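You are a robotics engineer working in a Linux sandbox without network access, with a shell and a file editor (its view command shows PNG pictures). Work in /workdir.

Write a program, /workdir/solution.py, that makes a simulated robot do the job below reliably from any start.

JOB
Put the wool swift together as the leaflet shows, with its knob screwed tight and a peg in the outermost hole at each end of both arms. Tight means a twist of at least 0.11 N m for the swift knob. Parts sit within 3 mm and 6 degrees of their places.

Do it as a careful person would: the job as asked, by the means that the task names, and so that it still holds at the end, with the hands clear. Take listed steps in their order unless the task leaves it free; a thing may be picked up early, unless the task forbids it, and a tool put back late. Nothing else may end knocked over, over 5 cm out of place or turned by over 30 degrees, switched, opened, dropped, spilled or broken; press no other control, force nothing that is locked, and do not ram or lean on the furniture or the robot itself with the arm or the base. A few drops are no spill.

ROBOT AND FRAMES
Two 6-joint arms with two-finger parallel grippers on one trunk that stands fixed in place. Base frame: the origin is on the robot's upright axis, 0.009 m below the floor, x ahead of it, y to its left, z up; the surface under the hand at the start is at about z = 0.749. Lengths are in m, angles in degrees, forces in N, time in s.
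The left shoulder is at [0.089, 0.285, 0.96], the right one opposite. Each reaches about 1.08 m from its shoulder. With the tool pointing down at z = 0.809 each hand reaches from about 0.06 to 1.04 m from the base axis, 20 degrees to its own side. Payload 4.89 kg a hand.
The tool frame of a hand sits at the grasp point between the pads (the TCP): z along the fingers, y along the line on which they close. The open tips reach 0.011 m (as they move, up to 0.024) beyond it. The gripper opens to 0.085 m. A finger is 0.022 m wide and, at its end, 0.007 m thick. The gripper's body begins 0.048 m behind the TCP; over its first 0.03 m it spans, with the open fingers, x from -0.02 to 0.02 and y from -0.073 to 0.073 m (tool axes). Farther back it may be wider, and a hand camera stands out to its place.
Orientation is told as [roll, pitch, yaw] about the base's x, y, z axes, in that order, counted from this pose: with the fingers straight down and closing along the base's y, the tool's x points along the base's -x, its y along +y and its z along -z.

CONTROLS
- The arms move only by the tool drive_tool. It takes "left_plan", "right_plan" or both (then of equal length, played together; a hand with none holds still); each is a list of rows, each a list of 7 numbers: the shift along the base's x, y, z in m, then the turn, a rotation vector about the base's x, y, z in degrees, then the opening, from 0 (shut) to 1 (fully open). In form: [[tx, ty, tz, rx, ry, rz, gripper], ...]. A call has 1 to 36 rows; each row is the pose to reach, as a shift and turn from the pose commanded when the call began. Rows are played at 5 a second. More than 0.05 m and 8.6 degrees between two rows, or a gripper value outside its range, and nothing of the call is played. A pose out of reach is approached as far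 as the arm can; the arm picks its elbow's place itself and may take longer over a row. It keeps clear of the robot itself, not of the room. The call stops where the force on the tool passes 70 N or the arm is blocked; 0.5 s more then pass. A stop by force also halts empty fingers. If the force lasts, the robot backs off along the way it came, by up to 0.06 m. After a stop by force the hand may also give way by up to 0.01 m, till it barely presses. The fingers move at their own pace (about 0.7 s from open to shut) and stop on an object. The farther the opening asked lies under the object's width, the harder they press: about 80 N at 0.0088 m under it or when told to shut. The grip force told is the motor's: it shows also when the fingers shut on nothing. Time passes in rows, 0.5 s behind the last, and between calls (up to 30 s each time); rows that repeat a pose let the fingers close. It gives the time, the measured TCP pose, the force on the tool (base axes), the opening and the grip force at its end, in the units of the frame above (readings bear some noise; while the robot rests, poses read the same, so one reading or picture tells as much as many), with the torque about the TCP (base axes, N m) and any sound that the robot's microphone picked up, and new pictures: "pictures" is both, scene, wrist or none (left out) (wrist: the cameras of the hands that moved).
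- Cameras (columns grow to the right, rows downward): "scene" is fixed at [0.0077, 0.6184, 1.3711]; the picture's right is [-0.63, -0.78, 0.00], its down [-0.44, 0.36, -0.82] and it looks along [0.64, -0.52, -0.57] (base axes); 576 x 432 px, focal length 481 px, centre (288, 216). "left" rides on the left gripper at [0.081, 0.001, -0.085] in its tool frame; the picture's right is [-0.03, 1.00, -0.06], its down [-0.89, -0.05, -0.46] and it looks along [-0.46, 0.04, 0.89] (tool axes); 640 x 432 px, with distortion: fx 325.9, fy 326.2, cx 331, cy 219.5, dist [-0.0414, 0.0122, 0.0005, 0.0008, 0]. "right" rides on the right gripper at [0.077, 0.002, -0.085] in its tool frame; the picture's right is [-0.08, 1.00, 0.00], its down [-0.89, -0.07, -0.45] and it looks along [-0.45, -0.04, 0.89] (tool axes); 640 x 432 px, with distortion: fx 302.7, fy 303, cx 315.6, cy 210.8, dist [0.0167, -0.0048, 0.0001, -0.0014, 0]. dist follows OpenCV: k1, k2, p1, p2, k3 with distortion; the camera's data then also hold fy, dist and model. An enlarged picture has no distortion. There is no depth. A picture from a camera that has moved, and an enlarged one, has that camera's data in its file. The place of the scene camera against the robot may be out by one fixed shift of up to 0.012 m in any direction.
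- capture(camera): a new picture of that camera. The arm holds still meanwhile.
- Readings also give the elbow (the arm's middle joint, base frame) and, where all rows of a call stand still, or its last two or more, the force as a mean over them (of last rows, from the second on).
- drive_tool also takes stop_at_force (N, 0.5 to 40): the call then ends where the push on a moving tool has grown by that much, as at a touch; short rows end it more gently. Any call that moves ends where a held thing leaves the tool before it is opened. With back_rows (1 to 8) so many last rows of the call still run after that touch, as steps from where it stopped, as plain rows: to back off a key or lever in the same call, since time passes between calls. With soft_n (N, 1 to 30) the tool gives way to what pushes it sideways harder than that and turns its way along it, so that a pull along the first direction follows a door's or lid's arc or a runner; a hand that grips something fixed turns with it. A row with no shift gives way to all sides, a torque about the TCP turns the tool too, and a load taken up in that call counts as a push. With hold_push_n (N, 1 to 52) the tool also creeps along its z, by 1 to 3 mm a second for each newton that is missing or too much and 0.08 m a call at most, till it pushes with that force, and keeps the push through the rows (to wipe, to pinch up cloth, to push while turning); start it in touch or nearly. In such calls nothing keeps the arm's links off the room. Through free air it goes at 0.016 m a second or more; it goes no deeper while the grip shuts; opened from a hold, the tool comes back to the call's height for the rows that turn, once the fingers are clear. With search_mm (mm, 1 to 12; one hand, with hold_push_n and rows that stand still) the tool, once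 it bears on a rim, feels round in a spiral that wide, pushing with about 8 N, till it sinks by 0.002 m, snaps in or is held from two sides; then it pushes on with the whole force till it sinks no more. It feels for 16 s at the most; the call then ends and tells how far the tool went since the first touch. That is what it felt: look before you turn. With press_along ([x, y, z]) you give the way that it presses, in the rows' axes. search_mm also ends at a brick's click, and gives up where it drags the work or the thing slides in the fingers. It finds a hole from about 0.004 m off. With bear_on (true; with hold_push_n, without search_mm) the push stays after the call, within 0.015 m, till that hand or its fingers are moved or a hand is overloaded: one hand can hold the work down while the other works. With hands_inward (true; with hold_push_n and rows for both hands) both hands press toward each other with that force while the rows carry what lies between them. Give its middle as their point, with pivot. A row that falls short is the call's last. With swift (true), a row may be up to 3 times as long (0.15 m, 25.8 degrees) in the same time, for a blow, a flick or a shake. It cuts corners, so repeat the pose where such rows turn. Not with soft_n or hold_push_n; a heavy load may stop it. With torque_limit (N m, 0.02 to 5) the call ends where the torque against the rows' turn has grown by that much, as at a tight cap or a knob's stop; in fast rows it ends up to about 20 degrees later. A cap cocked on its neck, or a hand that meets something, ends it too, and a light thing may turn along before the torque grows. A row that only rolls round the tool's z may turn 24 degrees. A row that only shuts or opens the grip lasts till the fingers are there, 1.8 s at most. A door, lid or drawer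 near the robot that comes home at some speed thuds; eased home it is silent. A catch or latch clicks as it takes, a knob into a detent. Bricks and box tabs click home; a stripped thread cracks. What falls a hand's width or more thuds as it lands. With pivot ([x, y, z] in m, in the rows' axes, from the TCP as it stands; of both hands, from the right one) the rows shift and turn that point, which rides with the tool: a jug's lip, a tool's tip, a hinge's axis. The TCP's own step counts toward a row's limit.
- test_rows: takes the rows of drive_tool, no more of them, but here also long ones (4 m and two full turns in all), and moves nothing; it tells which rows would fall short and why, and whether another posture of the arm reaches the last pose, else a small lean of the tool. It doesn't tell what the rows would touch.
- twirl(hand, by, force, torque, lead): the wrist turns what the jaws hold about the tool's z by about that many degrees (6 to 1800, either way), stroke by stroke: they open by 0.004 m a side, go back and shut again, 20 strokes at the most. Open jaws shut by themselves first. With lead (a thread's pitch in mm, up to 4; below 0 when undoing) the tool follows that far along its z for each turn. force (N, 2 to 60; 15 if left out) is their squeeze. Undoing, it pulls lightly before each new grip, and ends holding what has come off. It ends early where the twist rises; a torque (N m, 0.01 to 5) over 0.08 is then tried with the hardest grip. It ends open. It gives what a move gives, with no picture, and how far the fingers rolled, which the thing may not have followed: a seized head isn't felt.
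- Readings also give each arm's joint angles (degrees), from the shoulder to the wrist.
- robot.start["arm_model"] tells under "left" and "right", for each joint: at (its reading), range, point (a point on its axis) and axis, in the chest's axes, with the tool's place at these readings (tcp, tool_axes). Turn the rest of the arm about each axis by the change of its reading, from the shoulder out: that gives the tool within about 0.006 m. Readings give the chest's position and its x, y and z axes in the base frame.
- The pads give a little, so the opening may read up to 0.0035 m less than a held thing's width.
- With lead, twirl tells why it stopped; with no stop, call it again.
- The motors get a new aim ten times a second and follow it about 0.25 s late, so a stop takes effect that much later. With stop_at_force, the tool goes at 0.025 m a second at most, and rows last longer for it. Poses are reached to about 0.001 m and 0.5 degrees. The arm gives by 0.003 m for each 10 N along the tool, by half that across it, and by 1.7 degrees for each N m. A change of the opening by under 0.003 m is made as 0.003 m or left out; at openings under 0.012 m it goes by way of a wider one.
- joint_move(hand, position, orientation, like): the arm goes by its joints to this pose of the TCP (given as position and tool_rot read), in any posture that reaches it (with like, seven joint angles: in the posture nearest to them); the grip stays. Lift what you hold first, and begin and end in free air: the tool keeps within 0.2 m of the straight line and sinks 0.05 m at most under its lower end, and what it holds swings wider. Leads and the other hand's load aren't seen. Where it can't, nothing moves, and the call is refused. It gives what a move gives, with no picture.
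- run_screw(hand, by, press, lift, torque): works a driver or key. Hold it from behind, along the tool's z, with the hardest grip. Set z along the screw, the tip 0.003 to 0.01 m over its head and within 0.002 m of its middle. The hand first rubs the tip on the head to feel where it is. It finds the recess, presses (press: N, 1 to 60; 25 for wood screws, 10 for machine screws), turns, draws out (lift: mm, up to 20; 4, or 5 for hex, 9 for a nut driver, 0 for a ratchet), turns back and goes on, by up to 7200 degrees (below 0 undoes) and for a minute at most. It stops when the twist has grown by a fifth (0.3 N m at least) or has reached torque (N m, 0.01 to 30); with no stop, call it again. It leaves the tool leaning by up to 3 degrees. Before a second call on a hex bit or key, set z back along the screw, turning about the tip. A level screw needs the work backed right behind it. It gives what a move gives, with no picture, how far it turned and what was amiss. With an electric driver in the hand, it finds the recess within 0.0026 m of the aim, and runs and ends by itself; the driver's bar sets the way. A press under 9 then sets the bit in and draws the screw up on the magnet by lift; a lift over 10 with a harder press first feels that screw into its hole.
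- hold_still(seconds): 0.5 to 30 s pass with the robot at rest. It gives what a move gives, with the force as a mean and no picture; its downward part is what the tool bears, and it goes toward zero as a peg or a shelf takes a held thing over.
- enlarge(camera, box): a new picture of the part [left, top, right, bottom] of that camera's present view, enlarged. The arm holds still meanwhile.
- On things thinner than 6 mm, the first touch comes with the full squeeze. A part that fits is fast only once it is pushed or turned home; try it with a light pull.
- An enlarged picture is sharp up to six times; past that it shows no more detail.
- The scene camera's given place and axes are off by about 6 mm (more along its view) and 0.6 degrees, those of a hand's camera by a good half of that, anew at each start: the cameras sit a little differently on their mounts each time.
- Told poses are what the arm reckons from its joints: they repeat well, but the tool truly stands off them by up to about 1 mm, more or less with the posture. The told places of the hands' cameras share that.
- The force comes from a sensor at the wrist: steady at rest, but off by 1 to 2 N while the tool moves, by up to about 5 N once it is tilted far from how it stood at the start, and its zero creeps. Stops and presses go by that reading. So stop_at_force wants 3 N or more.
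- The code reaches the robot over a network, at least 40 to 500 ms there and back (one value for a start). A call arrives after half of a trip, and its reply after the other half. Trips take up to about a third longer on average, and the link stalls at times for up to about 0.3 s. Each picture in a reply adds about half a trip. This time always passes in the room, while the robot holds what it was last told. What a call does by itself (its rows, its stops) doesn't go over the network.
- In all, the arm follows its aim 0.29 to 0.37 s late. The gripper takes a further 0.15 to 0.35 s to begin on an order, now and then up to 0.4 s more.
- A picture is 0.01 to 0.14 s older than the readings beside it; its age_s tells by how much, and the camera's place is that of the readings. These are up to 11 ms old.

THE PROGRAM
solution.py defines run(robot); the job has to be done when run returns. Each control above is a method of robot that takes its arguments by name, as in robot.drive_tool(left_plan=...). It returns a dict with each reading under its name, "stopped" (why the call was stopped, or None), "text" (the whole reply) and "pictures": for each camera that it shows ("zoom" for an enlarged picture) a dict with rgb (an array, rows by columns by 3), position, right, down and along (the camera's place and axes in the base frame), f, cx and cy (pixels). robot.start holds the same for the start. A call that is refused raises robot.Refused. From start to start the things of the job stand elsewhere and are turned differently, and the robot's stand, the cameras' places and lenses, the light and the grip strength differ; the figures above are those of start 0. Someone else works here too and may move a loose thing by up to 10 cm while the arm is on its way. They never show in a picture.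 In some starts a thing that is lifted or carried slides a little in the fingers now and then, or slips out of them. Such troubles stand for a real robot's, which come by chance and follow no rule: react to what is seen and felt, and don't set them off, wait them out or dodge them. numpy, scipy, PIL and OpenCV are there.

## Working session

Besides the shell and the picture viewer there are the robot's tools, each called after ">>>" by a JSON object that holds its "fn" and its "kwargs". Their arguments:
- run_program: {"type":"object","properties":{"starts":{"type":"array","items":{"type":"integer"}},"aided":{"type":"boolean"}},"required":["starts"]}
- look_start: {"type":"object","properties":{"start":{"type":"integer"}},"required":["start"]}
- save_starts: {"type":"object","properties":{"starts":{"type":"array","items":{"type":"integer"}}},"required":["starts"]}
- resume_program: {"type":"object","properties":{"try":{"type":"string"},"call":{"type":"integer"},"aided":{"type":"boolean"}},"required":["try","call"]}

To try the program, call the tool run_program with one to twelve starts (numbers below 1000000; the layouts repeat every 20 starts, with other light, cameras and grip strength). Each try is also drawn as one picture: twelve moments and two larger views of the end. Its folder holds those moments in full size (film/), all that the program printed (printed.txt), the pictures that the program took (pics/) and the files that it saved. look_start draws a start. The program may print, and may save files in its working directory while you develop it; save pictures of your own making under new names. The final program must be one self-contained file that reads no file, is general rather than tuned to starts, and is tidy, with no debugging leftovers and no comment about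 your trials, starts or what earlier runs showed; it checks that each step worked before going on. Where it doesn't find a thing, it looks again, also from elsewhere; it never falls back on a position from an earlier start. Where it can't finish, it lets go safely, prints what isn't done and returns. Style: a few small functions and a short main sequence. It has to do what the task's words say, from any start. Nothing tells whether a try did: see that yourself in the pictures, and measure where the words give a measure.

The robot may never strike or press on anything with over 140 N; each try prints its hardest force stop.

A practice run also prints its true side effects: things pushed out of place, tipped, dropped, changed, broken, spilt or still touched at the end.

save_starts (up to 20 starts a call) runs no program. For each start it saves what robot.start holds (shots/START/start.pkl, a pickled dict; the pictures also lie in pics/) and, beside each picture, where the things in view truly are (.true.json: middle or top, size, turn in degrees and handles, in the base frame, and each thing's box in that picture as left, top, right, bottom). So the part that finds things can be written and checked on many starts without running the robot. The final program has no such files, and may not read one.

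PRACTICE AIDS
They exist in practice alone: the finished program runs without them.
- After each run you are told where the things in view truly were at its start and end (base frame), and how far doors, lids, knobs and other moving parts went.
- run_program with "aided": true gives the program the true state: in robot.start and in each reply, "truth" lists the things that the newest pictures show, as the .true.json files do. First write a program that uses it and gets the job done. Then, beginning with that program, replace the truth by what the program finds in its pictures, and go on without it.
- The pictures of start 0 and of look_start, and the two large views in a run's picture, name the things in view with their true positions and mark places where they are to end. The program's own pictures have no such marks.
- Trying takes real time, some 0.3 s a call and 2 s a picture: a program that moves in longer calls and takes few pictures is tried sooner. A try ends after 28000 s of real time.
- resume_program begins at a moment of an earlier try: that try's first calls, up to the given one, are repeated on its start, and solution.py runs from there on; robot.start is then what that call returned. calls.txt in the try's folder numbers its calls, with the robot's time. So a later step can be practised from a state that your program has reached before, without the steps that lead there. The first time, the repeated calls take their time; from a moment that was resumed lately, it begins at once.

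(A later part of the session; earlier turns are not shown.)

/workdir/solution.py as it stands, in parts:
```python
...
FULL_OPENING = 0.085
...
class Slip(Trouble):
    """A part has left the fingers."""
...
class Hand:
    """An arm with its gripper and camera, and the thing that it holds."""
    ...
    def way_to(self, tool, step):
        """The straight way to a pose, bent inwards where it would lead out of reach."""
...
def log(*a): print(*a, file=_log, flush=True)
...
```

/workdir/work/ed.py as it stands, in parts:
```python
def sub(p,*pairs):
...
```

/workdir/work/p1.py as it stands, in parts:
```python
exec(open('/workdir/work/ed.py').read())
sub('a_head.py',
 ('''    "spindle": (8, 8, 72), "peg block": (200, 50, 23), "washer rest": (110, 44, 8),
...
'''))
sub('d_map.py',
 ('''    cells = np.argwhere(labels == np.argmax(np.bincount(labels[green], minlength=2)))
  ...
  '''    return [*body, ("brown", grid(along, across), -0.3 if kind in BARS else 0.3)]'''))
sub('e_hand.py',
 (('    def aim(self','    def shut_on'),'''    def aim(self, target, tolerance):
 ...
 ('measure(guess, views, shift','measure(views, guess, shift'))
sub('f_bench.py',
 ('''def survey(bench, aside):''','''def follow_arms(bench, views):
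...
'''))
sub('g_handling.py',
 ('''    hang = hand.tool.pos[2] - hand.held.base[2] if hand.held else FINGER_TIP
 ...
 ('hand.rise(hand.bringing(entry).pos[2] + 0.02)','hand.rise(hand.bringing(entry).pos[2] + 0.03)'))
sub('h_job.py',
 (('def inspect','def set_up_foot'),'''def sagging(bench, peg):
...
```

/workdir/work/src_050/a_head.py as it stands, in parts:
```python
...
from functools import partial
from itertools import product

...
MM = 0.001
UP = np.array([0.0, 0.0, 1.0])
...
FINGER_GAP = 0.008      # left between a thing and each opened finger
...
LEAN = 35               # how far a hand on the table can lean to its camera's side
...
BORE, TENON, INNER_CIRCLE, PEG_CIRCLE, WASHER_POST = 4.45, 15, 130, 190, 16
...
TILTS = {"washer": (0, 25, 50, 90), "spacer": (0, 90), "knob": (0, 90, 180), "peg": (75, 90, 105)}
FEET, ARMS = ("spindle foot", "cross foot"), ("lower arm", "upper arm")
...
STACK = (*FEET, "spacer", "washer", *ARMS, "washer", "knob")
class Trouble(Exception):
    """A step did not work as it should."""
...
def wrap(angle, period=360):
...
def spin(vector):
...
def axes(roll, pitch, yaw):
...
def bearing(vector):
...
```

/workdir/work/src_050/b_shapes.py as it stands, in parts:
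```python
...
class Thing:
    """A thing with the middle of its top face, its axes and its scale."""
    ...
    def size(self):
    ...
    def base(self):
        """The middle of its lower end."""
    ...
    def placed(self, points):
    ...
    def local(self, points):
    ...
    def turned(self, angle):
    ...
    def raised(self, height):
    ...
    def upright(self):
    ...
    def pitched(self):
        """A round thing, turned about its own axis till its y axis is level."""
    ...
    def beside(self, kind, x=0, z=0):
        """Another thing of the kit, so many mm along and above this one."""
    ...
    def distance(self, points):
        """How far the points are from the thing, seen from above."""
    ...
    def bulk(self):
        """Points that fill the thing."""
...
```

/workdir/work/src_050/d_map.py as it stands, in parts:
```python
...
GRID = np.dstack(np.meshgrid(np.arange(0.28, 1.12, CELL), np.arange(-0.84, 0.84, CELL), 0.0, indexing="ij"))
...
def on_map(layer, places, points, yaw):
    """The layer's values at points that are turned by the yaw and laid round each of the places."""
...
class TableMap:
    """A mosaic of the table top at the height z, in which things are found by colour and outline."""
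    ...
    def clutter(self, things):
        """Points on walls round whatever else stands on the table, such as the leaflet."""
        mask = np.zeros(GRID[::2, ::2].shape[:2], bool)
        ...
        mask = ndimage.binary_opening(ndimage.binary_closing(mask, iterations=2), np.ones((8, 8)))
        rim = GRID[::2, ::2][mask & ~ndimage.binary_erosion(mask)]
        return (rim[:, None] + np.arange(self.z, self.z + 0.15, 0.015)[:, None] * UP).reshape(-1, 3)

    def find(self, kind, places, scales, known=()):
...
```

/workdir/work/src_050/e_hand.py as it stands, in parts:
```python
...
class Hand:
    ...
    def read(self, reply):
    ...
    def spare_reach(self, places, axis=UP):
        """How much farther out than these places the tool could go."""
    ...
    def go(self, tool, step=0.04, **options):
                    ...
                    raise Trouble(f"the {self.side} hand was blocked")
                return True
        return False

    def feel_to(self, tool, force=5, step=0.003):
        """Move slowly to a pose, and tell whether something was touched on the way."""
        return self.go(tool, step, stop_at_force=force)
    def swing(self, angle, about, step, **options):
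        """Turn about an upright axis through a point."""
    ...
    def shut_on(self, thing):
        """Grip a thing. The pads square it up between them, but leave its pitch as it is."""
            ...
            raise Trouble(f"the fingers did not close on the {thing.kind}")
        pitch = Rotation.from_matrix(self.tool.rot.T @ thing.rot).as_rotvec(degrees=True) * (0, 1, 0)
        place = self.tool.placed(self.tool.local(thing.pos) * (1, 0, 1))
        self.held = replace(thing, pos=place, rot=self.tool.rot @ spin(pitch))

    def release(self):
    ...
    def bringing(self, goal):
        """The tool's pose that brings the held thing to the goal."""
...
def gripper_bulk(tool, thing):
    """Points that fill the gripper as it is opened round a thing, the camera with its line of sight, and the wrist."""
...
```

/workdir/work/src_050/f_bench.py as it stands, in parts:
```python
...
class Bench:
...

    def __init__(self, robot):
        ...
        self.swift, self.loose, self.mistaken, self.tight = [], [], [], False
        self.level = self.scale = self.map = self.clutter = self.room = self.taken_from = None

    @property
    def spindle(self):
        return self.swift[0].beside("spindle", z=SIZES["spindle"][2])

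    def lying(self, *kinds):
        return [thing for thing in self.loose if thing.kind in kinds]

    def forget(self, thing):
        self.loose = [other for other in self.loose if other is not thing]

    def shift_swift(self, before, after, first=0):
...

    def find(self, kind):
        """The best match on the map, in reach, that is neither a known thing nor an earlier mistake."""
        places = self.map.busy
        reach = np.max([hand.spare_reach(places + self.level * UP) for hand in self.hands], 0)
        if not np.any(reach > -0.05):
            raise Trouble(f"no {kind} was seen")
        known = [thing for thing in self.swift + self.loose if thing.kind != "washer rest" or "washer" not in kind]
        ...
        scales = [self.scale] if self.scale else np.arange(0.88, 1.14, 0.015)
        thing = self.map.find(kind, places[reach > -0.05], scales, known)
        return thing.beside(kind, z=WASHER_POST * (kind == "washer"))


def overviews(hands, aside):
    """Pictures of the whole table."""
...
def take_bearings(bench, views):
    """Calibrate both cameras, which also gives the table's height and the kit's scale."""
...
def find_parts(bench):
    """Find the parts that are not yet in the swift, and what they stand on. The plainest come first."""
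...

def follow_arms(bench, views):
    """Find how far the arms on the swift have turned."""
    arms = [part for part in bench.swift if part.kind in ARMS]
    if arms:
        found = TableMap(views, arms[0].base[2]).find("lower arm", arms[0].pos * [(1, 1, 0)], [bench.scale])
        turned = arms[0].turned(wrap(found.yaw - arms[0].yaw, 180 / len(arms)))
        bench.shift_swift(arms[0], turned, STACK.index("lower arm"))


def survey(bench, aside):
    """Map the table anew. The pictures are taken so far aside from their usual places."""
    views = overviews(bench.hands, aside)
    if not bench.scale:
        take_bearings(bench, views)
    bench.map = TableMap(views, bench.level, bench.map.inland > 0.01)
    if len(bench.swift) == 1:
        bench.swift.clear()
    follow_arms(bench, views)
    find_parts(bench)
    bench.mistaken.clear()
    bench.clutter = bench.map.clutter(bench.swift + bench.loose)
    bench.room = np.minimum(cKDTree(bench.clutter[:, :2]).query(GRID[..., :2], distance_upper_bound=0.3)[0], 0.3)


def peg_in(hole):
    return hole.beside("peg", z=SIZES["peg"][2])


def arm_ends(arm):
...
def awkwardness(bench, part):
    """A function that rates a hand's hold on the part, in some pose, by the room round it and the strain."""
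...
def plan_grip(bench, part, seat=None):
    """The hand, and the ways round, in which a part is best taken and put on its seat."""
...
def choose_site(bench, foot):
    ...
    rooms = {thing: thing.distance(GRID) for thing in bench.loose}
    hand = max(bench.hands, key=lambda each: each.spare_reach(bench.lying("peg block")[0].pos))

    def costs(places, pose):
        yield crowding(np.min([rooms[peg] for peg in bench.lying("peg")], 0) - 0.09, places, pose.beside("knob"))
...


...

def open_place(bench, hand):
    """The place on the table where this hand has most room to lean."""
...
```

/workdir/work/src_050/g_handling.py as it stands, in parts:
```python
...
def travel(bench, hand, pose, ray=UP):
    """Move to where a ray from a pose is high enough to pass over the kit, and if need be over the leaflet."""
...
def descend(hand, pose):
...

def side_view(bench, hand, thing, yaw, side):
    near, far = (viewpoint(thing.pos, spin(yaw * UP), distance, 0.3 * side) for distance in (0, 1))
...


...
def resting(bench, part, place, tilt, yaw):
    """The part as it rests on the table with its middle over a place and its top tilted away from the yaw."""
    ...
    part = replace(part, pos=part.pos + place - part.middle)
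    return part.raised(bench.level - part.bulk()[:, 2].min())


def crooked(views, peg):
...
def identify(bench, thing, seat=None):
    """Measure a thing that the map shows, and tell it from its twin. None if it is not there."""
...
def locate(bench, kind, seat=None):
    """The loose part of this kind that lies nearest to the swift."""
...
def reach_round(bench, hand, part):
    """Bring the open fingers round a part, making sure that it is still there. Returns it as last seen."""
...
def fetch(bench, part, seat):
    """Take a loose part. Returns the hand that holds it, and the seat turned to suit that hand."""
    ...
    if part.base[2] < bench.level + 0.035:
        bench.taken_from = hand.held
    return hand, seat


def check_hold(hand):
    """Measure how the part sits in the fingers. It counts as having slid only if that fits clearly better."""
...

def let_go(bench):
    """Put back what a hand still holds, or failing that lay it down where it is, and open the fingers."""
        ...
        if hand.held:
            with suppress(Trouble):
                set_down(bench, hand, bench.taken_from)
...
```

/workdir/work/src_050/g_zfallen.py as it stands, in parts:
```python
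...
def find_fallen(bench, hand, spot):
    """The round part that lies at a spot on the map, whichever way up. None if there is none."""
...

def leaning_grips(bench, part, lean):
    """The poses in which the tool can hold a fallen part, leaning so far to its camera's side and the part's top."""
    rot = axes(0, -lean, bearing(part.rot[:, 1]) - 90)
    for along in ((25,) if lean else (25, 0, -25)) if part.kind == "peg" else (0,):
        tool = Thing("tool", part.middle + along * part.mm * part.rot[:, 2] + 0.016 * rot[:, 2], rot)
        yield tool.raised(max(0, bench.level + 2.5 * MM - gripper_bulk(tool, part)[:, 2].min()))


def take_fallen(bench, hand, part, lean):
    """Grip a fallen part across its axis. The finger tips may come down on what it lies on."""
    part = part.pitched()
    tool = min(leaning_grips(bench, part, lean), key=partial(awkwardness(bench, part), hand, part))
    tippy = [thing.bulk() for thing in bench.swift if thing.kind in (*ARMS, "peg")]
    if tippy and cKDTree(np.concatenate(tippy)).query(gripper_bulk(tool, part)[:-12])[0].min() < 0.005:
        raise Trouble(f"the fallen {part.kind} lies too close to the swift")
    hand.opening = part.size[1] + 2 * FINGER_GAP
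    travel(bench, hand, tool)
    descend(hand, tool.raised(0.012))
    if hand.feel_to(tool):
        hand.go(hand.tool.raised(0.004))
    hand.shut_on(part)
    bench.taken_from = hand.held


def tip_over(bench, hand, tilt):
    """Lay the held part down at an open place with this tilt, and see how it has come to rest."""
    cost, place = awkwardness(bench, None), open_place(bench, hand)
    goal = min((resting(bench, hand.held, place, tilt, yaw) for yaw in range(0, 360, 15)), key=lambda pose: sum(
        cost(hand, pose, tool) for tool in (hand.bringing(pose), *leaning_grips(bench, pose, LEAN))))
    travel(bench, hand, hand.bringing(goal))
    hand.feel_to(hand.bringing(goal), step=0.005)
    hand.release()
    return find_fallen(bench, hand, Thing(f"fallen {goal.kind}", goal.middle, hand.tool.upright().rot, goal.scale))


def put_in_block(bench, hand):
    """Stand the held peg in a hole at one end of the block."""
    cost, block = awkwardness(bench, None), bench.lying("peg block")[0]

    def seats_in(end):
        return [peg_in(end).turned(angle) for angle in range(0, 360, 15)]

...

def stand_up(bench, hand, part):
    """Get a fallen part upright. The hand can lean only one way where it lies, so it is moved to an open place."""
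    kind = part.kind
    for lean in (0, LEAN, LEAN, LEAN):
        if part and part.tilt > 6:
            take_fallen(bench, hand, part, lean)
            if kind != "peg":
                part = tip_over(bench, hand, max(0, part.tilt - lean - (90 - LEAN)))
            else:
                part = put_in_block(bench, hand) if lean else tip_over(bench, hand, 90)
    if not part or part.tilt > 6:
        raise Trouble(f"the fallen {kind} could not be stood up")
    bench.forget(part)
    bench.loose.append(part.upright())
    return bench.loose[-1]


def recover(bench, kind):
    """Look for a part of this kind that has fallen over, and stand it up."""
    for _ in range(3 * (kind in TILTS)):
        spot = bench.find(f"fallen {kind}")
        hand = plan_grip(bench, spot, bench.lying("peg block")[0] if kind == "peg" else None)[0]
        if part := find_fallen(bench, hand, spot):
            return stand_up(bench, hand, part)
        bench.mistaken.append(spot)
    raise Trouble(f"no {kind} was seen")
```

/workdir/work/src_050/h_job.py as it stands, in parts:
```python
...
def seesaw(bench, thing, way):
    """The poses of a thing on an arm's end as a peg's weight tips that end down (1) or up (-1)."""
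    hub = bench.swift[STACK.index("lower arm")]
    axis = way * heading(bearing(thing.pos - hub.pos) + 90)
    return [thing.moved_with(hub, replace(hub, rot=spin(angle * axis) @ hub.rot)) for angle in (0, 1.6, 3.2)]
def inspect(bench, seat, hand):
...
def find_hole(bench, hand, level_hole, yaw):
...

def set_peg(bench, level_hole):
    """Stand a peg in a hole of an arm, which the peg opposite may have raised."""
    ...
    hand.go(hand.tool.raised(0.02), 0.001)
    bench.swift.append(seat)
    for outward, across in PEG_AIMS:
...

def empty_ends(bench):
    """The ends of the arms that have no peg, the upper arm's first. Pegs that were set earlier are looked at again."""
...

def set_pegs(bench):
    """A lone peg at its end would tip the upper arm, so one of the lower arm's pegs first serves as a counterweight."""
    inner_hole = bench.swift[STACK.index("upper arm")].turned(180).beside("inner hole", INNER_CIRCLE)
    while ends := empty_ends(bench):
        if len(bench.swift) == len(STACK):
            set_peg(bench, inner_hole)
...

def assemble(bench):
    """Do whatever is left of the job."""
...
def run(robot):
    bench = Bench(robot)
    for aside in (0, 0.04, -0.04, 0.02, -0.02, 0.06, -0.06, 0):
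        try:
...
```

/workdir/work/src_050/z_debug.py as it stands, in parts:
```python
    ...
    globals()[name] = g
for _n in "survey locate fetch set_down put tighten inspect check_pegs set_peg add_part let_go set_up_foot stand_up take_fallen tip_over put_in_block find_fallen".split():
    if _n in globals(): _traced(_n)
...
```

```bash
cd /workdir && cat > work/e51.py <<'E'
exec(open('/workdir/work/ed.py').read())
sub('d_map.py',
 ('"""Points on walls round whatever else stands on the table, such as the leaflet."""','"""Points that fill whatever else stands on the table, such as the leaflet."""'),
 ('''        rim = GRID[::2, ::2][mask & ~ndimage.binary_erosion(mask)]
        return (rim[:, None] + np.arange(self.z, self.z + 0.15, 0.015)[:, None] * UP).reshape(-1, 3)
''','''        return (GRID[::2, ::2][mask, None] + np.arange(self.z, self.z + 0.15, 0.015)[:, None] * UP).reshape(-1, 3)
'''))
sub('e_hand.py',
 ('''                return True
        return False
''','''                return True
            if np.linalg.norm(self.tool.pos - leg[-1, :3]) > 0.02:
                raise Trouble(f"the {self.side} hand did not get where it should")
        return False
'''),
 ('''        pitch = Rotation.from_matrix(self.tool.rot.T @ thing.rot).as_rotvec(degrees=True) * (0, 1, 0)
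        place = self.tool.placed(self.tool.local(thing.pos) * (1, 0, 1))
        self.held = replace(thing, pos=place, rot=self.tool.rot @ spin(pitch))
''','''        pitch = bearing(thing.rot[:, 2] @ self.tool.rot[:, (2, 0)])
        place = self.tool.placed(self.tool.local(thing.pos) * (1, 0, 1))
        self.held = replace(thing, pos=place, rot=self.tool.rot @ axes(0, pitch, 0))
'''))
sub('f_bench.py',
 ('''    def lying(self, *kinds):''','''    @property
    def arms(self):
        return [part for part in self.swift if part.kind in ARMS]

    @property
    def peg_hand(self):
        return max(self.hands, key=lambda hand: hand.spare_reach(self.lying("peg block")[0].pos))

    def lying(self, *kinds):'''),
 ('''        reach = np.max([hand.spare_reach(places + self.level * UP) for hand in self.hands], 0)
        if not np.any(reach > -0.05):
''','''        usable = np.max([hand.spare_reach(places + self.level * UP) for hand in self.hands], 0) > -0.05
        if kind.startswith("fallen"):
            usable &= on_map(self.room, places, np.zeros((1, 3)), 0)[:, 0] > 0
        if not usable.any():
'''),
 ('places[reach > -0.05], scales','places[usable], scales'),
 (('def follow_arms','def peg_in'),'''def map_table(bench, aside=0):
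    """Map the table anew, from so far aside of the usual places, and find how far the swift's arms have turned."""
    views = overviews(bench.hands, aside)
    if not bench.scale:
        take_bearings(bench, views)
    bench.map = TableMap(views, bench.level, bench.map.inland > 0.01)
    bench.mistaken.clear()
    for arm in bench.arms[:1]:
        found = TableMap(views, arm.base[2]).find(arm.kind, arm.pos * [(1, 1, 0)], [bench.scale])
        bench.shift_swift(arm, arm.turned(wrap(found.yaw - arm.yaw, 180 / len(bench.arms))), STACK.index(arm.kind))


def survey(bench, aside):
    map_table(bench, aside)
    if len(bench.swift) == 1:
        bench.swift.clear()
    find_parts(bench)
    if not bench.swift:
        bench.clutter = bench.map.clutter(bench.loose)
        distances = cKDTree(bench.clutter).query(GRID + bench.level * UP, distance_upper_bound=0.3)[0]
        bench.room = np.minimum(distances, 0.3)


'''),
 ('''    hand = max(bench.hands, key=lambda each: each.spare_reach(bench.lying("peg block")[0].pos))

''','''    hand = bench.peg_hand

'''),
 (('def open_place',None),'''def open_place(bench, giver, taker):
    """The place in reach of one hand where another, or the same, has most room to lean."""
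    places = GRID + bench.level * UP
    rooms = [thing.distance(places) - (thing.pos[2] - bench.level) for thing in bench.loose + bench.swift]
    rooms += [bench.room - 0.18, bench.map.inland - 0.04, giver.spare_reach(places), taker.spare_reach(places) - 0.15]
    return places.reshape(-1, 3)[np.argmax(np.min(rooms, 0))]
'''))
sub('g_handling.py',
 ('''        bench.taken_from = hand.held
    return hand, seat
''','''        bench.taken_from = hand.held
    else:
        ease_out(hand)
    return hand, seat
'''),
 ('''def side_view(bench''','''def ease_out(hand):
    """Draw a peg out of an arm, slowly so as not to tip that."""
    hand.go(hand.tool.raised(0.02), 0.001)


def side_view(bench'''),
 ('''def let_go(bench):''','''def turn_arms(bench, aside=0):
    """Steer the two arms, loosely between the fingers, to so many degrees aside of where the leaflet shows them."""
    yaw = bench.swift[0].yaw + 45 + aside
    if len(bench.arms) == 2 and abs(wrap(yaw - bench.arms[1].yaw, 90)) > 4:
        hand, way, _ = plan_grip(bench, bench.arms[1])
        arm = reach_round(bench, hand, way)
        angle = wrap(yaw - arm.yaw, 90)
        hand.opening = arm.size[1] + 3 * MM
        hand.swing(0.85 * angle, arm.pos, 1.5)
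        hand.swing(0.15 * angle, arm.pos, 0.3)
        hand.opening += 2 * FINGER_GAP
        hand.release()
        bench.shift_swift(way, way.turned(arm.yaw + angle - way.yaw), STACK.index("lower arm"))


def let_go(bench):'''),
 ('with suppress(Trouble):','with suppress(Trouble, hand.robot.Refused):'))
sub('g_zfallen.py',
 (('def leaning_grips','def put_in_block'),'''def leaning_grips(bench, part, lean):
    """The poses in which the tool can hold a fallen part, leaning so far to its camera's side and the part's top."""
    holds = [(25 * (part.kind == "peg"), 0, 0)]
    if part.kind == "peg" and not lean:
        holds = product((25, 0, -20, 45), (0, -5, 5), (0, 180))
    for along, across, turn in holds:
        rot = axes(0, -lean, bearing(part.rot[:, 1]) - 90 + turn)
        tool = Thing("tool", part.middle + part.rot @ (0, across, along) * part.mm + 0.016 * rot[:, 2], rot)
        yield tool.raised(max(0, bench.level + 2.5 * MM - gripper_bulk(tool, part)[:, 2].min()))


def clear_of_swift(bench, part, tool):
    """Whether the tool can take the part and lift it without touching the arms or their pegs."""
    body = cKDTree(gripper_bulk(tool, part)[:-12])
    return all(min(thing.distance(part.bulk()).min(), body.query(thing.bulk())[0].min()) > 0.005
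               for thing in bench.swift if thing.kind in (*ARMS, "peg"))


def take_fallen(bench, hand, part, lean):
    """Grip a fallen part across its axis. The finger tips may come down on what it lies on."""
    part = part.pitched()
    tools = [tool for tool in leaning_grips(bench, part, lean) if clear_of_swift(bench, part, tool)]
    if not tools:
        raise Trouble(f"the fallen {part.kind} lies too close to the swift")
    tool = min(tools, key=partial(awkwardness(bench, part), hand, part))
    hand.opening = part.size[1] + 2 * FINGER_GAP
    travel(bench, hand, tool)
    descend(hand, tool.raised(0.012))
    if hand.feel_to(tool):
        hand.go(hand.tool.raised(0.004))
    hand.shut_on(part)
    bench.taken_from = hand.held = hand.held.pitched()


def tip_over(bench, hand, tilt, taker):
    """Lay the held part down with this tilt where the taker can get at it, and see how it has come to rest."""
    cost, place = awkwardness(bench, None), open_place(bench, hand, taker)

    def rating(pose):
        return cost(hand, pose, hand.bringing(pose)) + cost(taker, pose, next(leaning_grips(bench, pose, LEAN)))
    goal = min((resting(bench, hand.held, place, tilt, yaw) for yaw in range(0, 360, 15)), key=rating)
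    travel(bench, hand, hand.bringing(goal))
    hand.feel_to(hand.bringing(goal), step=0.005)
    hand.release()
    return find_fallen(bench, taker, Thing(f"fallen {goal.kind}", goal.middle, hand.tool.upright().rot, goal.scale))


'''),
 (('def stand_up',None),'''def stand_up(bench, hand, part):
    """Get a fallen part upright. The hand can lean only one way where it lies, so it is moved to an open place."""
    kind = part.kind
    for lean in (0, LEAN, LEAN, LEAN):
        if part and part.tilt > 6:
            take_fallen(bench, hand, part, lean)
            if kind != "peg":
                part = tip_over(bench, hand, max(0, part.tilt - lean - (90 - LEAN)), hand)
            elif lean:
                part = put_in_block(bench, hand)
            else:
                part, hand = tip_over(bench, hand, 90, bench.peg_hand), bench.peg_hand
    if not part or part.tilt > 6:
        raise Trouble(f"the fallen {kind} could not be stood up")
    bench.forget(part)
    bench.loose.append(part.upright())
    return bench.loose[-1]


def salvage(bench, kind):
    """Look for a part that has fallen over, first where an upright one seemed to be, and stand it up."""
    spots = [replace(thing, kind=f"fallen {kind}") for thing in bench.mistaken if thing.kind == kind]
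    for _ in range((len(spots) + 3) * (kind in TILTS)):
        spot = spots.pop() if spots else bench.find(f"fallen {kind}")
        hand = plan_grip(bench, spot, bench.lying("peg block")[0] if kind == "peg" else None)[0]
        if part := find_fallen(bench, hand, spot):
            return stand_up(bench, hand, part)
        bench.mistaken.append(spot)
    raise Trouble(f"no {kind} was seen")
'''))
E
echo written
```

```text
written
```

```bash
cd /workdir && python work/e51.py && cat > work/e52.py <<'E'
exec(open('/workdir/work/ed.py').read())
sub('a_head.py',('from itertools import product','from itertools import cycle, product, takewhile'))
sub('f_bench.py',
 ('self.room = self.taken_from = None\n','self.room = self.taken_from = None\n        self.arm_turns = cycle((0, 40, 20, -20, -40))\n'),
 (('def map_table','def peg_in'),'''def follow_arms(bench, views):
    """Find how far the arms on the swift have turned."""
    for arm in bench.arms[:1]:
        found = TableMap(views, arm.base[2]).find(arm.kind, arm.pos * [(1, 1, 0)], [bench.scale])
        bench.shift_swift(arm, arm.turned(wrap(found.yaw - arm.yaw, 180 / len(bench.arms))), STACK.index(arm.kind))


def survey(bench, aside):
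    """Map the table anew. The pictures are taken so far aside from their usual places."""
    views = overviews(bench.hands, aside)
    if not bench.scale:
        take_bearings(bench, views)
    bench.map = TableMap(views, bench.level, bench.map.inland > 0.01)
    if len(bench.swift) == 1:
        bench.swift.clear()
    follow_arms(bench, views)
    find_parts(bench)
    bench.mistaken.clear()
    if not bench.swift:
        bench.clutter = bench.map.clutter(bench.loose)
        distances = cKDTree(bench.clutter).query(GRID + bench.level * UP, distance_upper_bound=0.3)[0]
        bench.room = np.minimum(distances, 0.3)


'''))
sub('g_handling.py',
 (('def turn_arms','def let_go'),'''def free_turn(bench, angle):
    """As much of a turn as the swift's arms can make without meeting anything."""
    tall = np.concatenate([bench.clutter, *(peg.bulk() for peg in bench.lying("peg"))])
    tall = tall[tall[:, 2] < bench.level + 0.05]

    def free(turn):
        return all(np.all(arm.turned(turn).distance(tall) > 0.01) for arm in bench.arms)
    return [0, *takewhile(free, np.linspace(0.1, 1, 10) * angle)][-1]


def turn_arms(bench, aside=0):
    """Steer the arms, loosely between the fingers, to so many degrees aside of where the leaflet shows them."""
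    angle = len(bench.arms) == 2 and free_turn(bench, wrap(bench.swift[0].yaw + 45 + aside - bench.arms[1].yaw, 90))
    if abs(angle) > 4:
        hand, way, _ = plan_grip(bench, bench.arms[1])
        arm = reach_round(bench, hand, way)
        hand.opening = arm.size[1] + 3 * MM
        for share, step in ((0.85, 1.5), (0.15, 0.3)):
            hand.swing(share * wrap(way.yaw + angle - arm.yaw), arm.pos, step)
        hand.opening += 2 * FINGER_GAP
        hand.release()
        bench.shift_swift(way, way.turned(angle), STACK.index("lower arm"))


'''),
 ('''            return part
    return recover(bench, kind)
''','''            break
    else:
        part = recover(bench, kind)
    turn_arms(bench)
    return part
'''))
open('/workdir/src/g_zfallen.py','a').write('''

def recover(bench, kind):
    """Salvage a part. Where that keeps failing it may lie under the swift's arms, so turn them for the next try."""
    try:
        return salvage(bench, kind)
    except Trouble:
        let_go(bench)
        turn_arms(bench, next(bench.arm_turns))
        raise
''')
sub('h_job.py',
 ('''    hub = bench.swift[STACK.index("lower arm")]
''','''    hub = bench.arms[0]
'''),
 (('def set_peg(','    bench.swift.append(seat)'),'''def holes(bench):
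    """An inner hole of the upper arm, and the four outermost holes, again the upper arm's first."""
    lower, upper = bench.arms
    return [upper.turned(180).beside("inner hole", INNER_CIRCLE), *arm_ends(upper), *arm_ends(lower)]


def set_peg(bench, number):
    """Stand a peg in one of the holes, which the peg opposite may have raised."""
    peg = locate(bench, "peg", peg_in(holes(bench)[number]).turned(90))
    level_hole = holes(bench)[number]
    hand, seat = fetch(bench, peg, peg_in(level_hole).turned(90))
'''),
 ('''        hand.go(hand.tool.raised(0.02), 0.001)
    raise''','''        ease_out(hand)
    raise'''),
 (('def empty_ends','def assemble'),'''def check_peg(bench, peg):
    """Count a peg as loose again if it stands askew or its hole is seen to be empty."""
    hand, way, _ = plan_grip(bench, peg)
    try:
        inspect(bench, peg, hand)
    except Trouble:
        if not identify(bench, peg):
            find_hole(bench, hand, min(holes(bench), key=lambda hole: hole.distance(peg.pos)), way.yaw)
        bench.swift.remove(peg)


def empty_ends(bench):
    """The numbers of the outermost holes that have no peg, after another look at those that had one."""
    for peg in bench.swift[len(STACK):]:
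        check_peg(bench, peg)
    return [number for number, hole in enumerate(holes(bench))
            if number and all(hole.distance(peg.pos) > 0 for peg in bench.swift[len(STACK):])]


def set_pegs(bench):
    """A lone peg at its end would tip the upper arm, so one of the lower arm's pegs first serves as a counterweight."""
    while ends := empty_ends(bench):
        if len(bench.swift) == len(STACK):
            set_peg(bench, 0)
        for end in ends[:-2]:
            set_peg(bench, end)
        inner_hole = holes(bench)[0]
        bench.swift = [part for part in bench.swift if inner_hole.distance(part.pos) > 0]
        bench.loose.append(peg_in(inner_hole).turned(90))
        for end in ends[-2:]:
            set_peg(bench, end)


'''),
 ('''    set_pegs(bench)


def run''','''    set_pegs(bench)
    turn_arms(bench)


def run'''),
 ('(0, 0.04, -0.04, 0.02, -0.02, 0.06, -0.06, 0):','(0, 0.04, -0.04, 0.02, -0.02, 0.06) * 2:'))
E
python work/e52.py && sed -i 's/"survey locate fetch/"turn_arms salvage survey locate fetch/' src/z_debug.py && sh build.sh && python work/names.py; grep -n "lower" src/h_job.py
```

```text
1547 solution.py
undefined set()
unused set() {'_', '_eye'}
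long [1491, 1492, 1500, 1535, 1539, 1545, 1547]
27:    locate(bench, "lower arm")
131:    lower, upper = bench.arms
132:    return [upper.turned(180).beside("inner hole", INNER_CIRCLE), *arm_ends(upper), *arm_ends(lower)]
176:    """A lone peg at its end would tip the upper arm, so one of the lower arm's pegs first serves as a counterweight."""
```

```bash
cd /workdir && python - <<'E'
exec(open('/workdir/work/ed.py').read())
sub('h_job.py',('''    lower, upper = bench.arms
    return [upper.turned(180).beside("inner hole", INNER_CIRCLE), *arm_ends(upper), *arm_ends(lower)]''',
'''    lower_arm, upper_arm = bench.arms
    return [upper_arm.turned(180).beside("inner hole", INNER_CIRCLE), *arm_ends(upper_arm), *arm_ends(lower_arm)]'''))
E
cat > work/drop2.py <<'E'
# practice only: open the fingers on the n-th fetch of a kind, somewhere on the way, to exercise the recovery
_fetches, _pending = {}, []
_fetch0 = fetch
def fetch(bench, part, seat):
    r = _fetch0(bench, part, seat)
    _fetches[part.kind] = _fetches.get(part.kind, 0) + 1
    if (part.kind, _fetches[part.kind]) in _drops(np.random.default_rng(int(bench.level * 1e6))): _pending.append(part.kind)
    return r
_go0 = Hand.go
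def _dropping_go(self, tool, step=0.04, **kw):
    if self.held and _pending and traceback.extract_stack()[-2].name == "travel":
        kind = _pending.pop(); rng = np.random.default_rng(int(self.tool.pos[0] * 1e5))
        way = self.way_to(tool, step)[:30]; k = 0 if rng.random() < 0.35 else int(rng.uniform(0.1, 0.9) * len(way))
        turns = Rotation.from_euler("xyz", way[:, 3:], degrees=True)
        rows = np.hstack([way[:, :3] - way[0, :3], (turns * turns[0].inv()).as_rotvec(degrees=True)])[1:k + 3]
        if k: self.read(self.robot.drive_tool(**{self.side + "_plan": [[*map(float, r), float(self.opening / FULL_OPENING) * (i >= k - 2)] for i, r in enumerate(rows)]}))
        self.held = None; self.release(); log("DROP", kind, k, self.tool.pos); print("(dropped %s %s)" % (kind, self.tool.pos.round(2)))
        raise Slip(f"the {kind} slipped out of the fingers")
    return _go0(self, tool, step, **kw)
Hand.go = _dropping_go
E
sh build.sh; (cat work/drop2.py; echo '_drops = lambda rng: [("washer", 2), ("washer", 3), ("peg", int(rng.integers(1, 6)))]') >> solution.py
```

```text
1547 solution.py
```

>>> {"fn": "run_program", "kwargs": {"starts": [100,102,103,104,105,106,107,108,109,110,111,125], "aided": true}}

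```text
start 100: the program ran to its end; ended at 1949 s after 881 calls; force stops 0; side effects: sw washer0 was dropped, not set down; picture: runs/051_start100/film.png
truly, at the start (base frame, m): swift spindle foot middle [0.688, 0.1, 0.794], turned -26.0 degrees; swift cross foot middle [0.519, -0.234, 0.759], turned -66.0 degrees; swift spacer middle [0.565, 0.293, 0.765], turned -63.0 degrees; swift arm middle [0.518, 0.228, 0.757], turned -87.0 degrees; swift arm middle [0.431, 0.226, 0.757], turned -77.0 degrees; swift washer middle [0.67, 0.458, 0.767], turned 47.0 degrees; swift washer middle [0.713, 0.418, 0.767], turned -151.0 degrees; swift peg middle [0.72, -0.071, 0.81], turned 72.0 degrees; swift peg middle [0.742, -0.115, 0.81], turned 171.0 degrees; swift peg middle [0.764, -0.159, 0.81], turned 30.0 degrees; swift peg middle [0.785, -0.202, 0.81], turned -33.0 degrees; swift knob middle [0.448, -0.024, 0.76], turned -113.0 degrees; washer rest middle [0.691, 0.438, 0.759], turned -43.0 degrees; swift peg block middle [0.753, -0.137, 0.76], turned -64.0 degrees
truly, at the end (base frame, m): swift spindle foot middle [0.585, -0.21, 0.794], turned -66.0 degrees; swift cross foot middle [0.584, -0.21, 0.759], turned 24.0 degrees; swift spacer middle [0.585, -0.21, 0.785], turned -100.0 degrees; swift arm middle [0.584, -0.209, 0.814], turned 153.0 degrees; swift arm middle [0.584, -0.209, 0.814], turned -118.0 degrees; swift washer middle [0.634, -0.192, 0.771], turned 26.0 degrees; swift peg middle [0.72, -0.071, 0.81], turned 72.0 degrees; swift peg middle [0.742, -0.115, 0.81], turned 171.0 degrees; swift peg middle [0.764, -0.159, 0.81], turned 30.0 degrees; swift peg middle [0.785, -0.202, 0.81], turned -33.0 degrees; swift knob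 middle [0.448, -0.024, 0.76], turned -113.0 degrees; washer rest middle [0.691, 0.438, 0.759], turned -43.0 degrees; swift peg block middle [0.753, -0.137, 0.76], turned -64.0 degrees
266 sound thud
(dropped washer [ 0.57 -0.14  0.92])
Trouble: the washer slipped out of the fingers.
(dropped washer [ 0.63 -0.24  0.92])
Trouble: the washer slipped out of the fingers.
Trouble: no washer was seen.
Trouble: no washer was seen.
Trouble: no washer was seen.
Trouble: no washer was seen.
Trouble: no washer was seen.
Trouble: no washer was seen.
Trouble: no washer was seen.
Trouble: no washer was seen.
Trouble: no washer was seen.
Trouble: no washer was seen.
Not done:
- fit the washer
- fit the knob
- tighten the knob
- set all four pegs
calls 881 real 1982 s cpu 389

start 102: the program ran to its end; ended at 1182 s after 649 calls; force stops 0; side effects: sw arm1 was dropped, not set down; picture: runs/051_start102/film.png
truly, at the start (base frame, m): 
truly, at the end (base frame, m): 
Trouble: the spindle foot slipped out of the fingers.
Trouble: the upper arm slipped out of the fingers.
Trouble: no upper arm was seen.
Trouble: no upper arm was seen.
Trouble: no upper arm was seen.
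Trouble: no upper arm was seen.
Trouble: no upper arm was seen.
Trouble: no upper arm was seen.
Trouble: no upper arm was seen.
Trouble: no upper arm was seen.
Trouble: no upper arm was seen.
Trouble: no upper arm was seen.
Not done:
- fit the upper arm
- fit the washer
- fit the knob
- tighten the knob
- set all four pegs
calls 649 real 1039 s cpu 100

start 103: the program ran to its end; ended at 2675 s after 1380 calls; force stops 0; side effects: sw peg1 on the floor; sw peg0 was dropped, not set down; picture: runs/051_start103/film.png
truly, at the start (base frame, m): 
truly, at the end (base frame, m): swift spindle foot middle [0.61, -0.195, 0.79], turned 80.0 degrees; swift cross foot middle [0.61, -0.195, 0.754], turned 170.0 degrees; swift spacer middle [0.611, -0.195, 0.781], turned 154.0 degrees; swift arm middle [0.609, -0.196, 0.811], turned 169.0 degrees; swift arm middle [0.609, -0.196, 0.811], turned -100.0 degrees; swift washer middle [0.61, -0.196, 0.821], turned -174.0 degrees; swift peg middle [0.731, -0.311, 0.752], turned -74.0 degrees; swift peg middle [0.812, -0.229, 0.866], turned -27.0 degrees; swift peg middle [0.586, -0.324, 0.858], turned 123.0 degrees; swift knob middle [0.61, -0.195, 0.836], turned 60.0 degrees; washer rest middle [0.724, 0.36, 0.754], turned -101.0 degrees; swift peg block middle [0.813, -0.259, 0.755], turned -95.0 degrees
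Trouble: the cross foot slipped out of the fingers.
317 sound thud
(dropped washer [0.72 0.39 0.91])
Trouble: the washer slipped out of the fingers.
362 sound thud
(dropped washer [ 0.67 -0.06  0.92])
Trouble: the washer slipped out of the fingers.
Trouble: the fallen washer lies too close to the swift.
Trouble: the fallen washer lies too close to the swift.
Trouble: no washer was seen.
Trouble: no washer was seen.
889 sound thud
(dropped peg [ 0.64 -0.36  1.04])
Trouble: the peg slipped out of the fingers.
Trouble: the peg slipped out of the fingers.
1134 sound thud, thud, thud
Trouble: the peg slipped out of the fingers.
Trouble: the peg was not seen where it should be.
Trouble: no peg was seen.
Not done:
- set all four pegs
calls 1380 real 3145 s cpu 361

start 104: the program ran to its end; ended at 2185 s after 1109 calls; force stops 0; side effects: none; picture: runs/051_start104/film.png
truly, at the start (base frame, m): 
truly, at the end (base frame, m): swift spindle foot middle [0.564, -0.048, 0.782], turned -42.0 degrees; swift cross foot middle [0.564, -0.048, 0.745], turned 49.0 degrees; swift spacer middle [0.564, -0.048, 0.772], turned -78.0 degrees; swift arm middle [0.564, -0.048, 0.803], turned -175.0 degrees; swift arm middle [0.564, -0.048, 0.803], turned 94.0 degrees; swift washer middle [0.564, -0.048, 0.813], turned 17.0 degrees; swift peg middle [0.757, -0.033, 0.851], turned -9.0 degrees; swift peg middle [0.579, -0.242, 0.851], turned -70.0 degrees; swift peg middle [0.549, 0.146, 0.851], turned 21.0 degrees; swift peg middle [0.37, -0.064, 0.851], turned 18.0 degrees; swift knob middle [0.564, -0.048, 0.829], turned -35.0 degrees; washer rest middle [0.797, 0.354, 0.745], turned -77.0 degrees; swift peg block middle [0.541, -0.435, 0.746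], turned -159.0 degrees
Trouble: the cross foot did not go down to its place.
498 sound thud
(dropped washer [0.79 0.38 0.91])
Trouble: the washer slipped out of the fingers.
539 sound thud
(dropped washer [0.6  0.   0.91])
Trouble: the washer slipped out of the fingers.
904 sound thud
(dropped peg [ 0.47 -0.23  1.04])
Trouble: the peg slipped out of the fingers.
calls 1109 real 2449 s cpu 147

start 105: the program ran to its end; ended at 1859 s after 850 calls; force stops 0; side effects: none; picture: runs/051_start105/film.png
truly, at the start (base frame, m): 
truly, at the end (base frame, m): swift spindle foot middle [0.602, -0.12, 0.777], turned -175.0 degrees; swift cross foot middle [0.602, -0.12, 0.744], turned 95.0 degrees; swift spacer middle [0.602, -0.121, 0.769], turned 108.0 degrees; swift arm middle [0.603, -0.12, 0.797], turned -164.0 degrees; swift arm middle [0.603, -0.12, 0.796], turned -75.0 degrees; swift washer middle [0.61, -0.146, 0.806], turned -173.0 degrees; swift peg middle [0.826, -0.305, 0.793], turned -21.0 degrees; swift peg middle [0.82, -0.351, 0.793], turned 20.0 degrees; swift peg middle [0.814, -0.397, 0.793], turned 112.0 degrees; swift peg middle [0.809, -0.443, 0.793], turned 175.0 degrees; swift knob middle [0.636, -0.337, 0.745], turned 83.0 degrees; washer rest middle [0.853, 0.154, 0.744], turned -97.0 degrees; swift peg block middle [0.817, -0.374, 0.745], turned -97.0 degrees; wool swift leaflet middle [1.032, -0.248, 0.859], turned -87.0 degrees
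Trouble: the lower arm slipped out of the fingers.
(dropped washer [ 0.59 -0.18  0.9 ])
Trouble: the washer slipped out of the fingers.
Trouble: the right hand met something on its way down.
Trouble: the right hand met something on its way down.
Trouble: the fingers did not close on the washer.
Trouble: the right hand met something on its way down.
Trouble: the right hand met something on its way down.
Trouble: the right hand met something on its way down.
Trouble: the right hand met something on its way down.
Trouble: the right hand met something on its way down.
Trouble: the right hand met something on its way down.
Trouble: the right hand met something on its way down.
Not done:
- fit the washer
- fit the knob
- tighten the knob
- set all four pegs
calls 850 real 1823 s cpu 173

start 106: the program ran to its end; ended at 2964 s after 1482 calls; force stops 0; side effects: none; picture: runs/051_start106/film.png
truly, at the start (base frame, m): 
truly, at the end (base frame, m): swift spindle foot middle [0.635, -0.021, 0.79], turned -132.0 degrees; swift cross foot middle [0.635, -0.021, 0.753], turned 138.0 degrees; swift spacer middle [0.636, -0.021, 0.781], turned 68.0 degrees; swift arm middle [0.635, -0.022, 0.811], turned 93.0 degrees; swift arm middle [0.635, -0.022, 0.811], turned -176.0 degrees; swift washer middle [0.635, -0.022, 0.821], turned -69.0 degrees; swift peg middle [0.785, 0.005, 0.751], turned -103.0 degrees; swift peg middle [0.647, -0.215, 0.859], turned -142.0 degrees; swift peg middle [0.828, -0.01, 0.859], turned -131.0 degrees; swift peg middle [0.442, -0.034, 0.859], turned -152.0 degrees; swift knob middle [0.635, -0.021, 0.837], turned 49.0 degrees
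301 sound thud
(dropped washer [0.74 0.2  0.91])
Trouble: the washer slipped out of the fingers.
343 sound thud
(dropped washer [0.77 0.29 0.92])
Trouble: the washer slipped out of the fingers.
523 sound thud
(dropped peg [ 0.84 -0.08  1.04])
Trouble: the peg slipped out of the fingers.
Trouble: no peg was seen.
Trouble: the upper arm was not seen where it should be.
Trouble: the upper arm was not seen where it should be.
Trouble: the upper arm was not seen where it should be.
Trouble: the upper arm was not seen where it should be.
Trouble: no peg was seen.
Trouble: the upper arm was not seen where it should be.
Trouble: the upper arm was not seen where it should be.
Trouble: the upper arm was not seen where it should be.
Not done:
- set all four pegs
calls 1482 real 3177 s cpu 408

start 107: the program ran to its end; ended at 1700 s after 849 calls; force stops 0; side effects: none; picture: runs/051_start107/film.png
truly, at the start (base frame, m): 
truly, at the end (base frame, m): swift spindle foot middle [0.669, -0.351, 0.789], turned 143.0 degrees; swift cross foot middle [0.669, -0.351, 0.752], turned -127.0 degrees; swift spacer middle [0.669, -0.351, 0.78], turned 60.0 degrees; swift arm middle [0.669, -0.351, 0.81], turned -170.0 degrees; swift arm middle [0.669, -0.351, 0.81], turned -80.0 degrees; swift washer middle [0.682, 0.07, 0.745], turned -42.0 degrees; swift peg middle [0.805, -0.35, 0.806], turned 91.0 degrees; swift peg middle [0.853, -0.36, 0.805], turned -151.0 degrees; swift peg middle [0.902, -0.372, 0.805], turned -163.0 degrees; swift peg middle [0.952, -0.384, 0.805], turned 90.0 degrees; swift knob middle [0.865, 0.235, 0.753], turned 86.0 degrees
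Trouble: the spacer was not seen where it should be.
338 sound thud
(dropped washer [0.72 0.19 0.91])
Trouble: the washer slipped out of the fingers.
(dropped washer [ 0.67 -0.03  0.91])
Trouble: the washer slipped out of the fingers.
Trouble: no washer was seen.
Trouble: no washer was seen.
Trouble: the left hand met something on its way down.
Trouble: the left hand met something on its way down.
Trouble: the spindle was not seen where it should be.
Trouble: the upper arm was not seen where it should be.
Trouble: the upper arm was not seen where it should be.
Trouble: the upper arm was not seen where it should be.
Trouble: the upper arm was not seen where it should be.
Not done:
- fit the washer
- fit the knob
- tighten the knob
- set all four pegs
calls 849 real 1719 s cpu 242

start 108: the program ran to its end; ended at 1935 s after 937 calls; force stops 0; side effects: none; picture: runs/051_start108/film.png
truly, at the start (base frame, m): 
truly, at the end (base frame, m): swift spindle foot middle [0.62, -0.094, 0.783], turned -45.0 degrees; swift cross foot middle [0.62, -0.094, 0.749], turned -134.0 degrees; swift arm middle [0.619, -0.094, 0.803], turned 5.0 degrees; swift arm middle [0.619, -0.094, 0.803], turned 96.0 degrees; swift washer middle [0.62, -0.094, 0.813], turned -120.0 degrees; swift peg middle [0.801, -0.078, 0.849], turned 21.0 degrees; swift peg middle [0.638, -0.275, 0.848], turned -149.0 degrees; swift peg middle [0.601, 0.087, 0.848], turned 51.0 degrees; swift peg middle [0.438, -0.111, 0.849], turned -12.0 degrees; swift knob middle [0.62, -0.094, 0.828], turned -111.0 degrees; washer rest middle [0.699, 0.369, 0.749], turned -140.0 degrees; swift peg block middle [0.801, -0.213, 0.75], turned -84.0 degrees
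308 sound thud
(dropped washer [0.67 0.16 0.9 ])
Trouble: the washer slipped out of the fingers.
350 sound thud
(dropped washer [0.71 0.24 0.9 ])
Trouble: the washer slipped out of the fingers.
(dropped peg [ 0.8  -0.24  1.02])
Trouble: the peg slipped out of the fingers.
Trouble: an arm's hole was not seen where it should be.
calls 937 real 2216 s cpu 124

start 109: the program ran to its end; ended at 1574 s after 832 calls; force stops 0; side effects: none; picture: runs/051_start109/film.png
truly, at the start (base frame, m): 
truly, at the end (base frame, m): swift spindle foot middle [0.666, -0.134, 0.779], turned 160.0 degrees; swift cross foot middle [0.666, -0.134, 0.742], turned 71.0 degrees; swift spacer middle [0.666, -0.134, 0.77], turned -8.0 degrees; swift arm middle [0.666, -0.134, 0.801], turned -154.0 degrees; swift arm middle [0.666, -0.134, 0.801], turned -64.0 degrees; swift washer middle [0.666, -0.134, 0.812], turned -126.0 degrees; swift peg middle [0.843, -0.047, 0.85], turned -168.0 degrees; swift peg middle [0.754, -0.312, 0.85], turned 120.0 degrees; swift peg middle [0.578, 0.043, 0.85], turned 131.0 degrees; swift peg middle [0.489, -0.222, 0.85], turned -54.0 degrees; swift knob middle [0.666, -0.134, 0.827], turned -22.0 degrees; washer rest middle [0.792, 0.194, 0.742], turned -97.0 degrees
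309 sound thud
(dropped washer [ 0.73 -0.02  0.91])
Trouble: the washer slipped out of the fingers.
351 sound thud
(dropped washer [ 0.7  -0.09  0.91])
Trouble: the washer slipped out of the fingers.
595 sound thud
(dropped peg [ 0.85 -0.38  1.11])
Trouble: the peg slipped out of the fingers.
calls 832 real 1905 s cpu 115

start 110: the program ran to its end; ended at 2887 s after 1451 calls; force stops 0; side effects: sw peg3 on the floor; picture: runs/051_start110/film.png
truly, at the start (base frame, m): 
truly, at the end (base frame, m): swift spindle foot middle [0.669, -0.13, 0.779], turned 133.0 degrees; swift cross foot middle [0.669, -0.13, 0.742], turned -137.0 degrees; swift spacer middle [0.668, -0.13, 0.77], turned 118.0 degrees; swift arm middle [0.668, -0.13, 0.801], turned -49.0 degrees; swift arm middle [0.668, -0.13, 0.801], turned 42.0 degrees; swift washer middle [0.668, -0.13, 0.812], turned -176.0 degrees; swift peg middle [0.525, -0.502, 0.74], turned 147.0 degrees; swift peg middle [0.771, -0.124, 0.74], turned 116.0 degrees; swift peg middle [0.607, -0.536, 0.74], turned 147.0 degrees; swift knob middle [0.669, -0.13, 0.827], turned -110.0 degrees; washer rest middle [0.912, 0.274, 0.742], turned -85.0 degrees; swift peg block middle [0.744, -0.401, 0.743], turned -91.0 degrees
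168 sound thud
Trouble: the spacer slipped out of the fingers.
256 sound thud
Trouble: the washer slipped out of the fingers.
297 sound thud
(dropped washer [0.82 0.07 0.91])
Trouble: the washer slipped out of the fingers.
339 sound thud
(dropped washer [0.82 0.1  0.91])
Trouble: the washer slipped out of the fingers.
(dropped peg [ 0.67 -0.07  1.04])
Trouble: the peg slipped out of the fingers.
Trouble: no peg was seen.
945 sound thud, thud, thud
Trouble: no peg was seen.
Trouble: the right hand did not get where it should.
Trouble: the upper arm was not seen where it should be.
Trouble: the peg slipped out of the fingers.
Trouble: the right hand did not get where it should.
Trouble: the right hand did not get where it should.
Not done:
- set all four pegs
calls 1451 real 3357 s cpu 323

start 111: the program ran to its end; ended at 2029 s after 867 calls; force stops 0; side effects: none; picture: runs/051_start111/film.png
truly, at the start (base frame, m): 
truly, at the end (base frame, m): swift spindle foot middle [0.657, -0.096, 0.796], turned -177.0 degrees; swift cross foot middle [0.657, -0.096, 0.758], turned 93.0 degrees; swift spacer middle [0.657, -0.096, 0.786], turned -133.0 degrees; swift arm middle [0.656, -0.095, 0.817], turned -98.0 degrees; swift arm middle [0.656, -0.095, 0.817], turned 173.0 degrees; swift washer middle [0.799, 0.027, 0.75], turned 15.0 degrees; swift peg middle [0.746, -0.293, 0.813], turned 7.0 degrees; swift peg middle [0.73, -0.343, 0.813], turned -45.0 degrees; swift peg middle [0.714, -0.392, 0.813], turned 34.0 degrees; swift peg middle [0.698, -0.442, 0.813], turned 91.0 degrees; swift knob middle [0.465, -0.152, 0.759], turned -156.0 degrees; swift peg block middle [0.722, -0.368, 0.76], turned -108.0 degrees; washer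 rest middle [0.761, 0.319, 0.759], turned -103.0 degrees
279 sound thud
(dropped washer [0.77 0.35 0.92])
Trouble: the washer slipped out of the fingers.
320 sound thud
(dropped washer [0.73 0.   0.92])
Trouble: the washer slipped out of the fingers.
Trouble: no washer was seen.
Trouble: no washer was seen.
Trouble: the washer was not seen where it should be.
Trouble: the right hand met something on its way down.
Trouble: no washer was seen.
Trouble: the right hand met something on its way down.
Trouble: no washer was seen.
Trouble: no washer was seen.
Trouble: no washer was seen.
Trouble: no washer was seen.
Not done:
- fit the washer
- fit the knob
- tighten the knob
- set all four pegs
calls 867 real 2000 s cpu 298

start 125: the program ran to its end; ended at 2888 s after 1401 calls; force stops 0; side effects: sw peg1 on the floor; sw peg2 on the floor; picture: runs/051_start125/film.png
truly, at the start (base frame, m): 
truly, at the end (base frame, m): swift spindle foot middle [0.738, -0.298, 0.777], turned -165.0 degrees; swift cross foot middle [0.738, -0.298, 0.744], turned 104.0 degrees; swift spacer middle [0.739, -0.298, 0.769], turned 120.0 degrees; swift arm middle [0.738, -0.298, 0.797], turned -146.0 degrees; swift arm middle [0.738, -0.298, 0.797], turned -56.0 degrees; swift washer middle [0.738, -0.298, 0.806], turned -24.0 degrees; swift peg middle [0.57, 0.483, 0.742], turned -60.0 degrees; swift peg middle [0.188, -0.334, 0.002], turned -154.0 degrees; swift peg middle [0.246, 0.218, 0.002], turned 78.0 degrees; swift peg middle [0.833, -0.53, 0.751], turned -151.0 degrees; swift knob middle [0.738, -0.298, 0.82], turned -79.0 degrees; washer rest middle [0.854, 0.155, 0.744], turned -96.0 degrees
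263 sound thud
(dropped washer [ 0.7  -0.03  0.9 ])
Trouble: the washer slipped out of the fingers.
305 sound thud
(dropped washer [0.78 0.04 0.9 ])
Trouble: the washer slipped out of the fingers.
598 sound thud
(dropped peg [ 0.59 -0.04  1.01])
Trouble: the peg slipped out of the fingers.
Trouble: the fingers did not close on the peg.
Trouble: no peg was seen.
Trouble: the fingers did not close on the peg.
Trouble: the fingers did not close on the peg.
1070 sound thud
Trouble: the fingers did not close on the peg.
Trouble: the peg was not seen where it should be.
Trouble: the peg was not seen where it should be.
1269 sound thud, thud
Trouble: the upper arm was not seen where it should be.
Trouble: the upper arm was not seen where it should be.
Not done:
- set all four pegs
calls 1401 real 3086 s cpu 354
```

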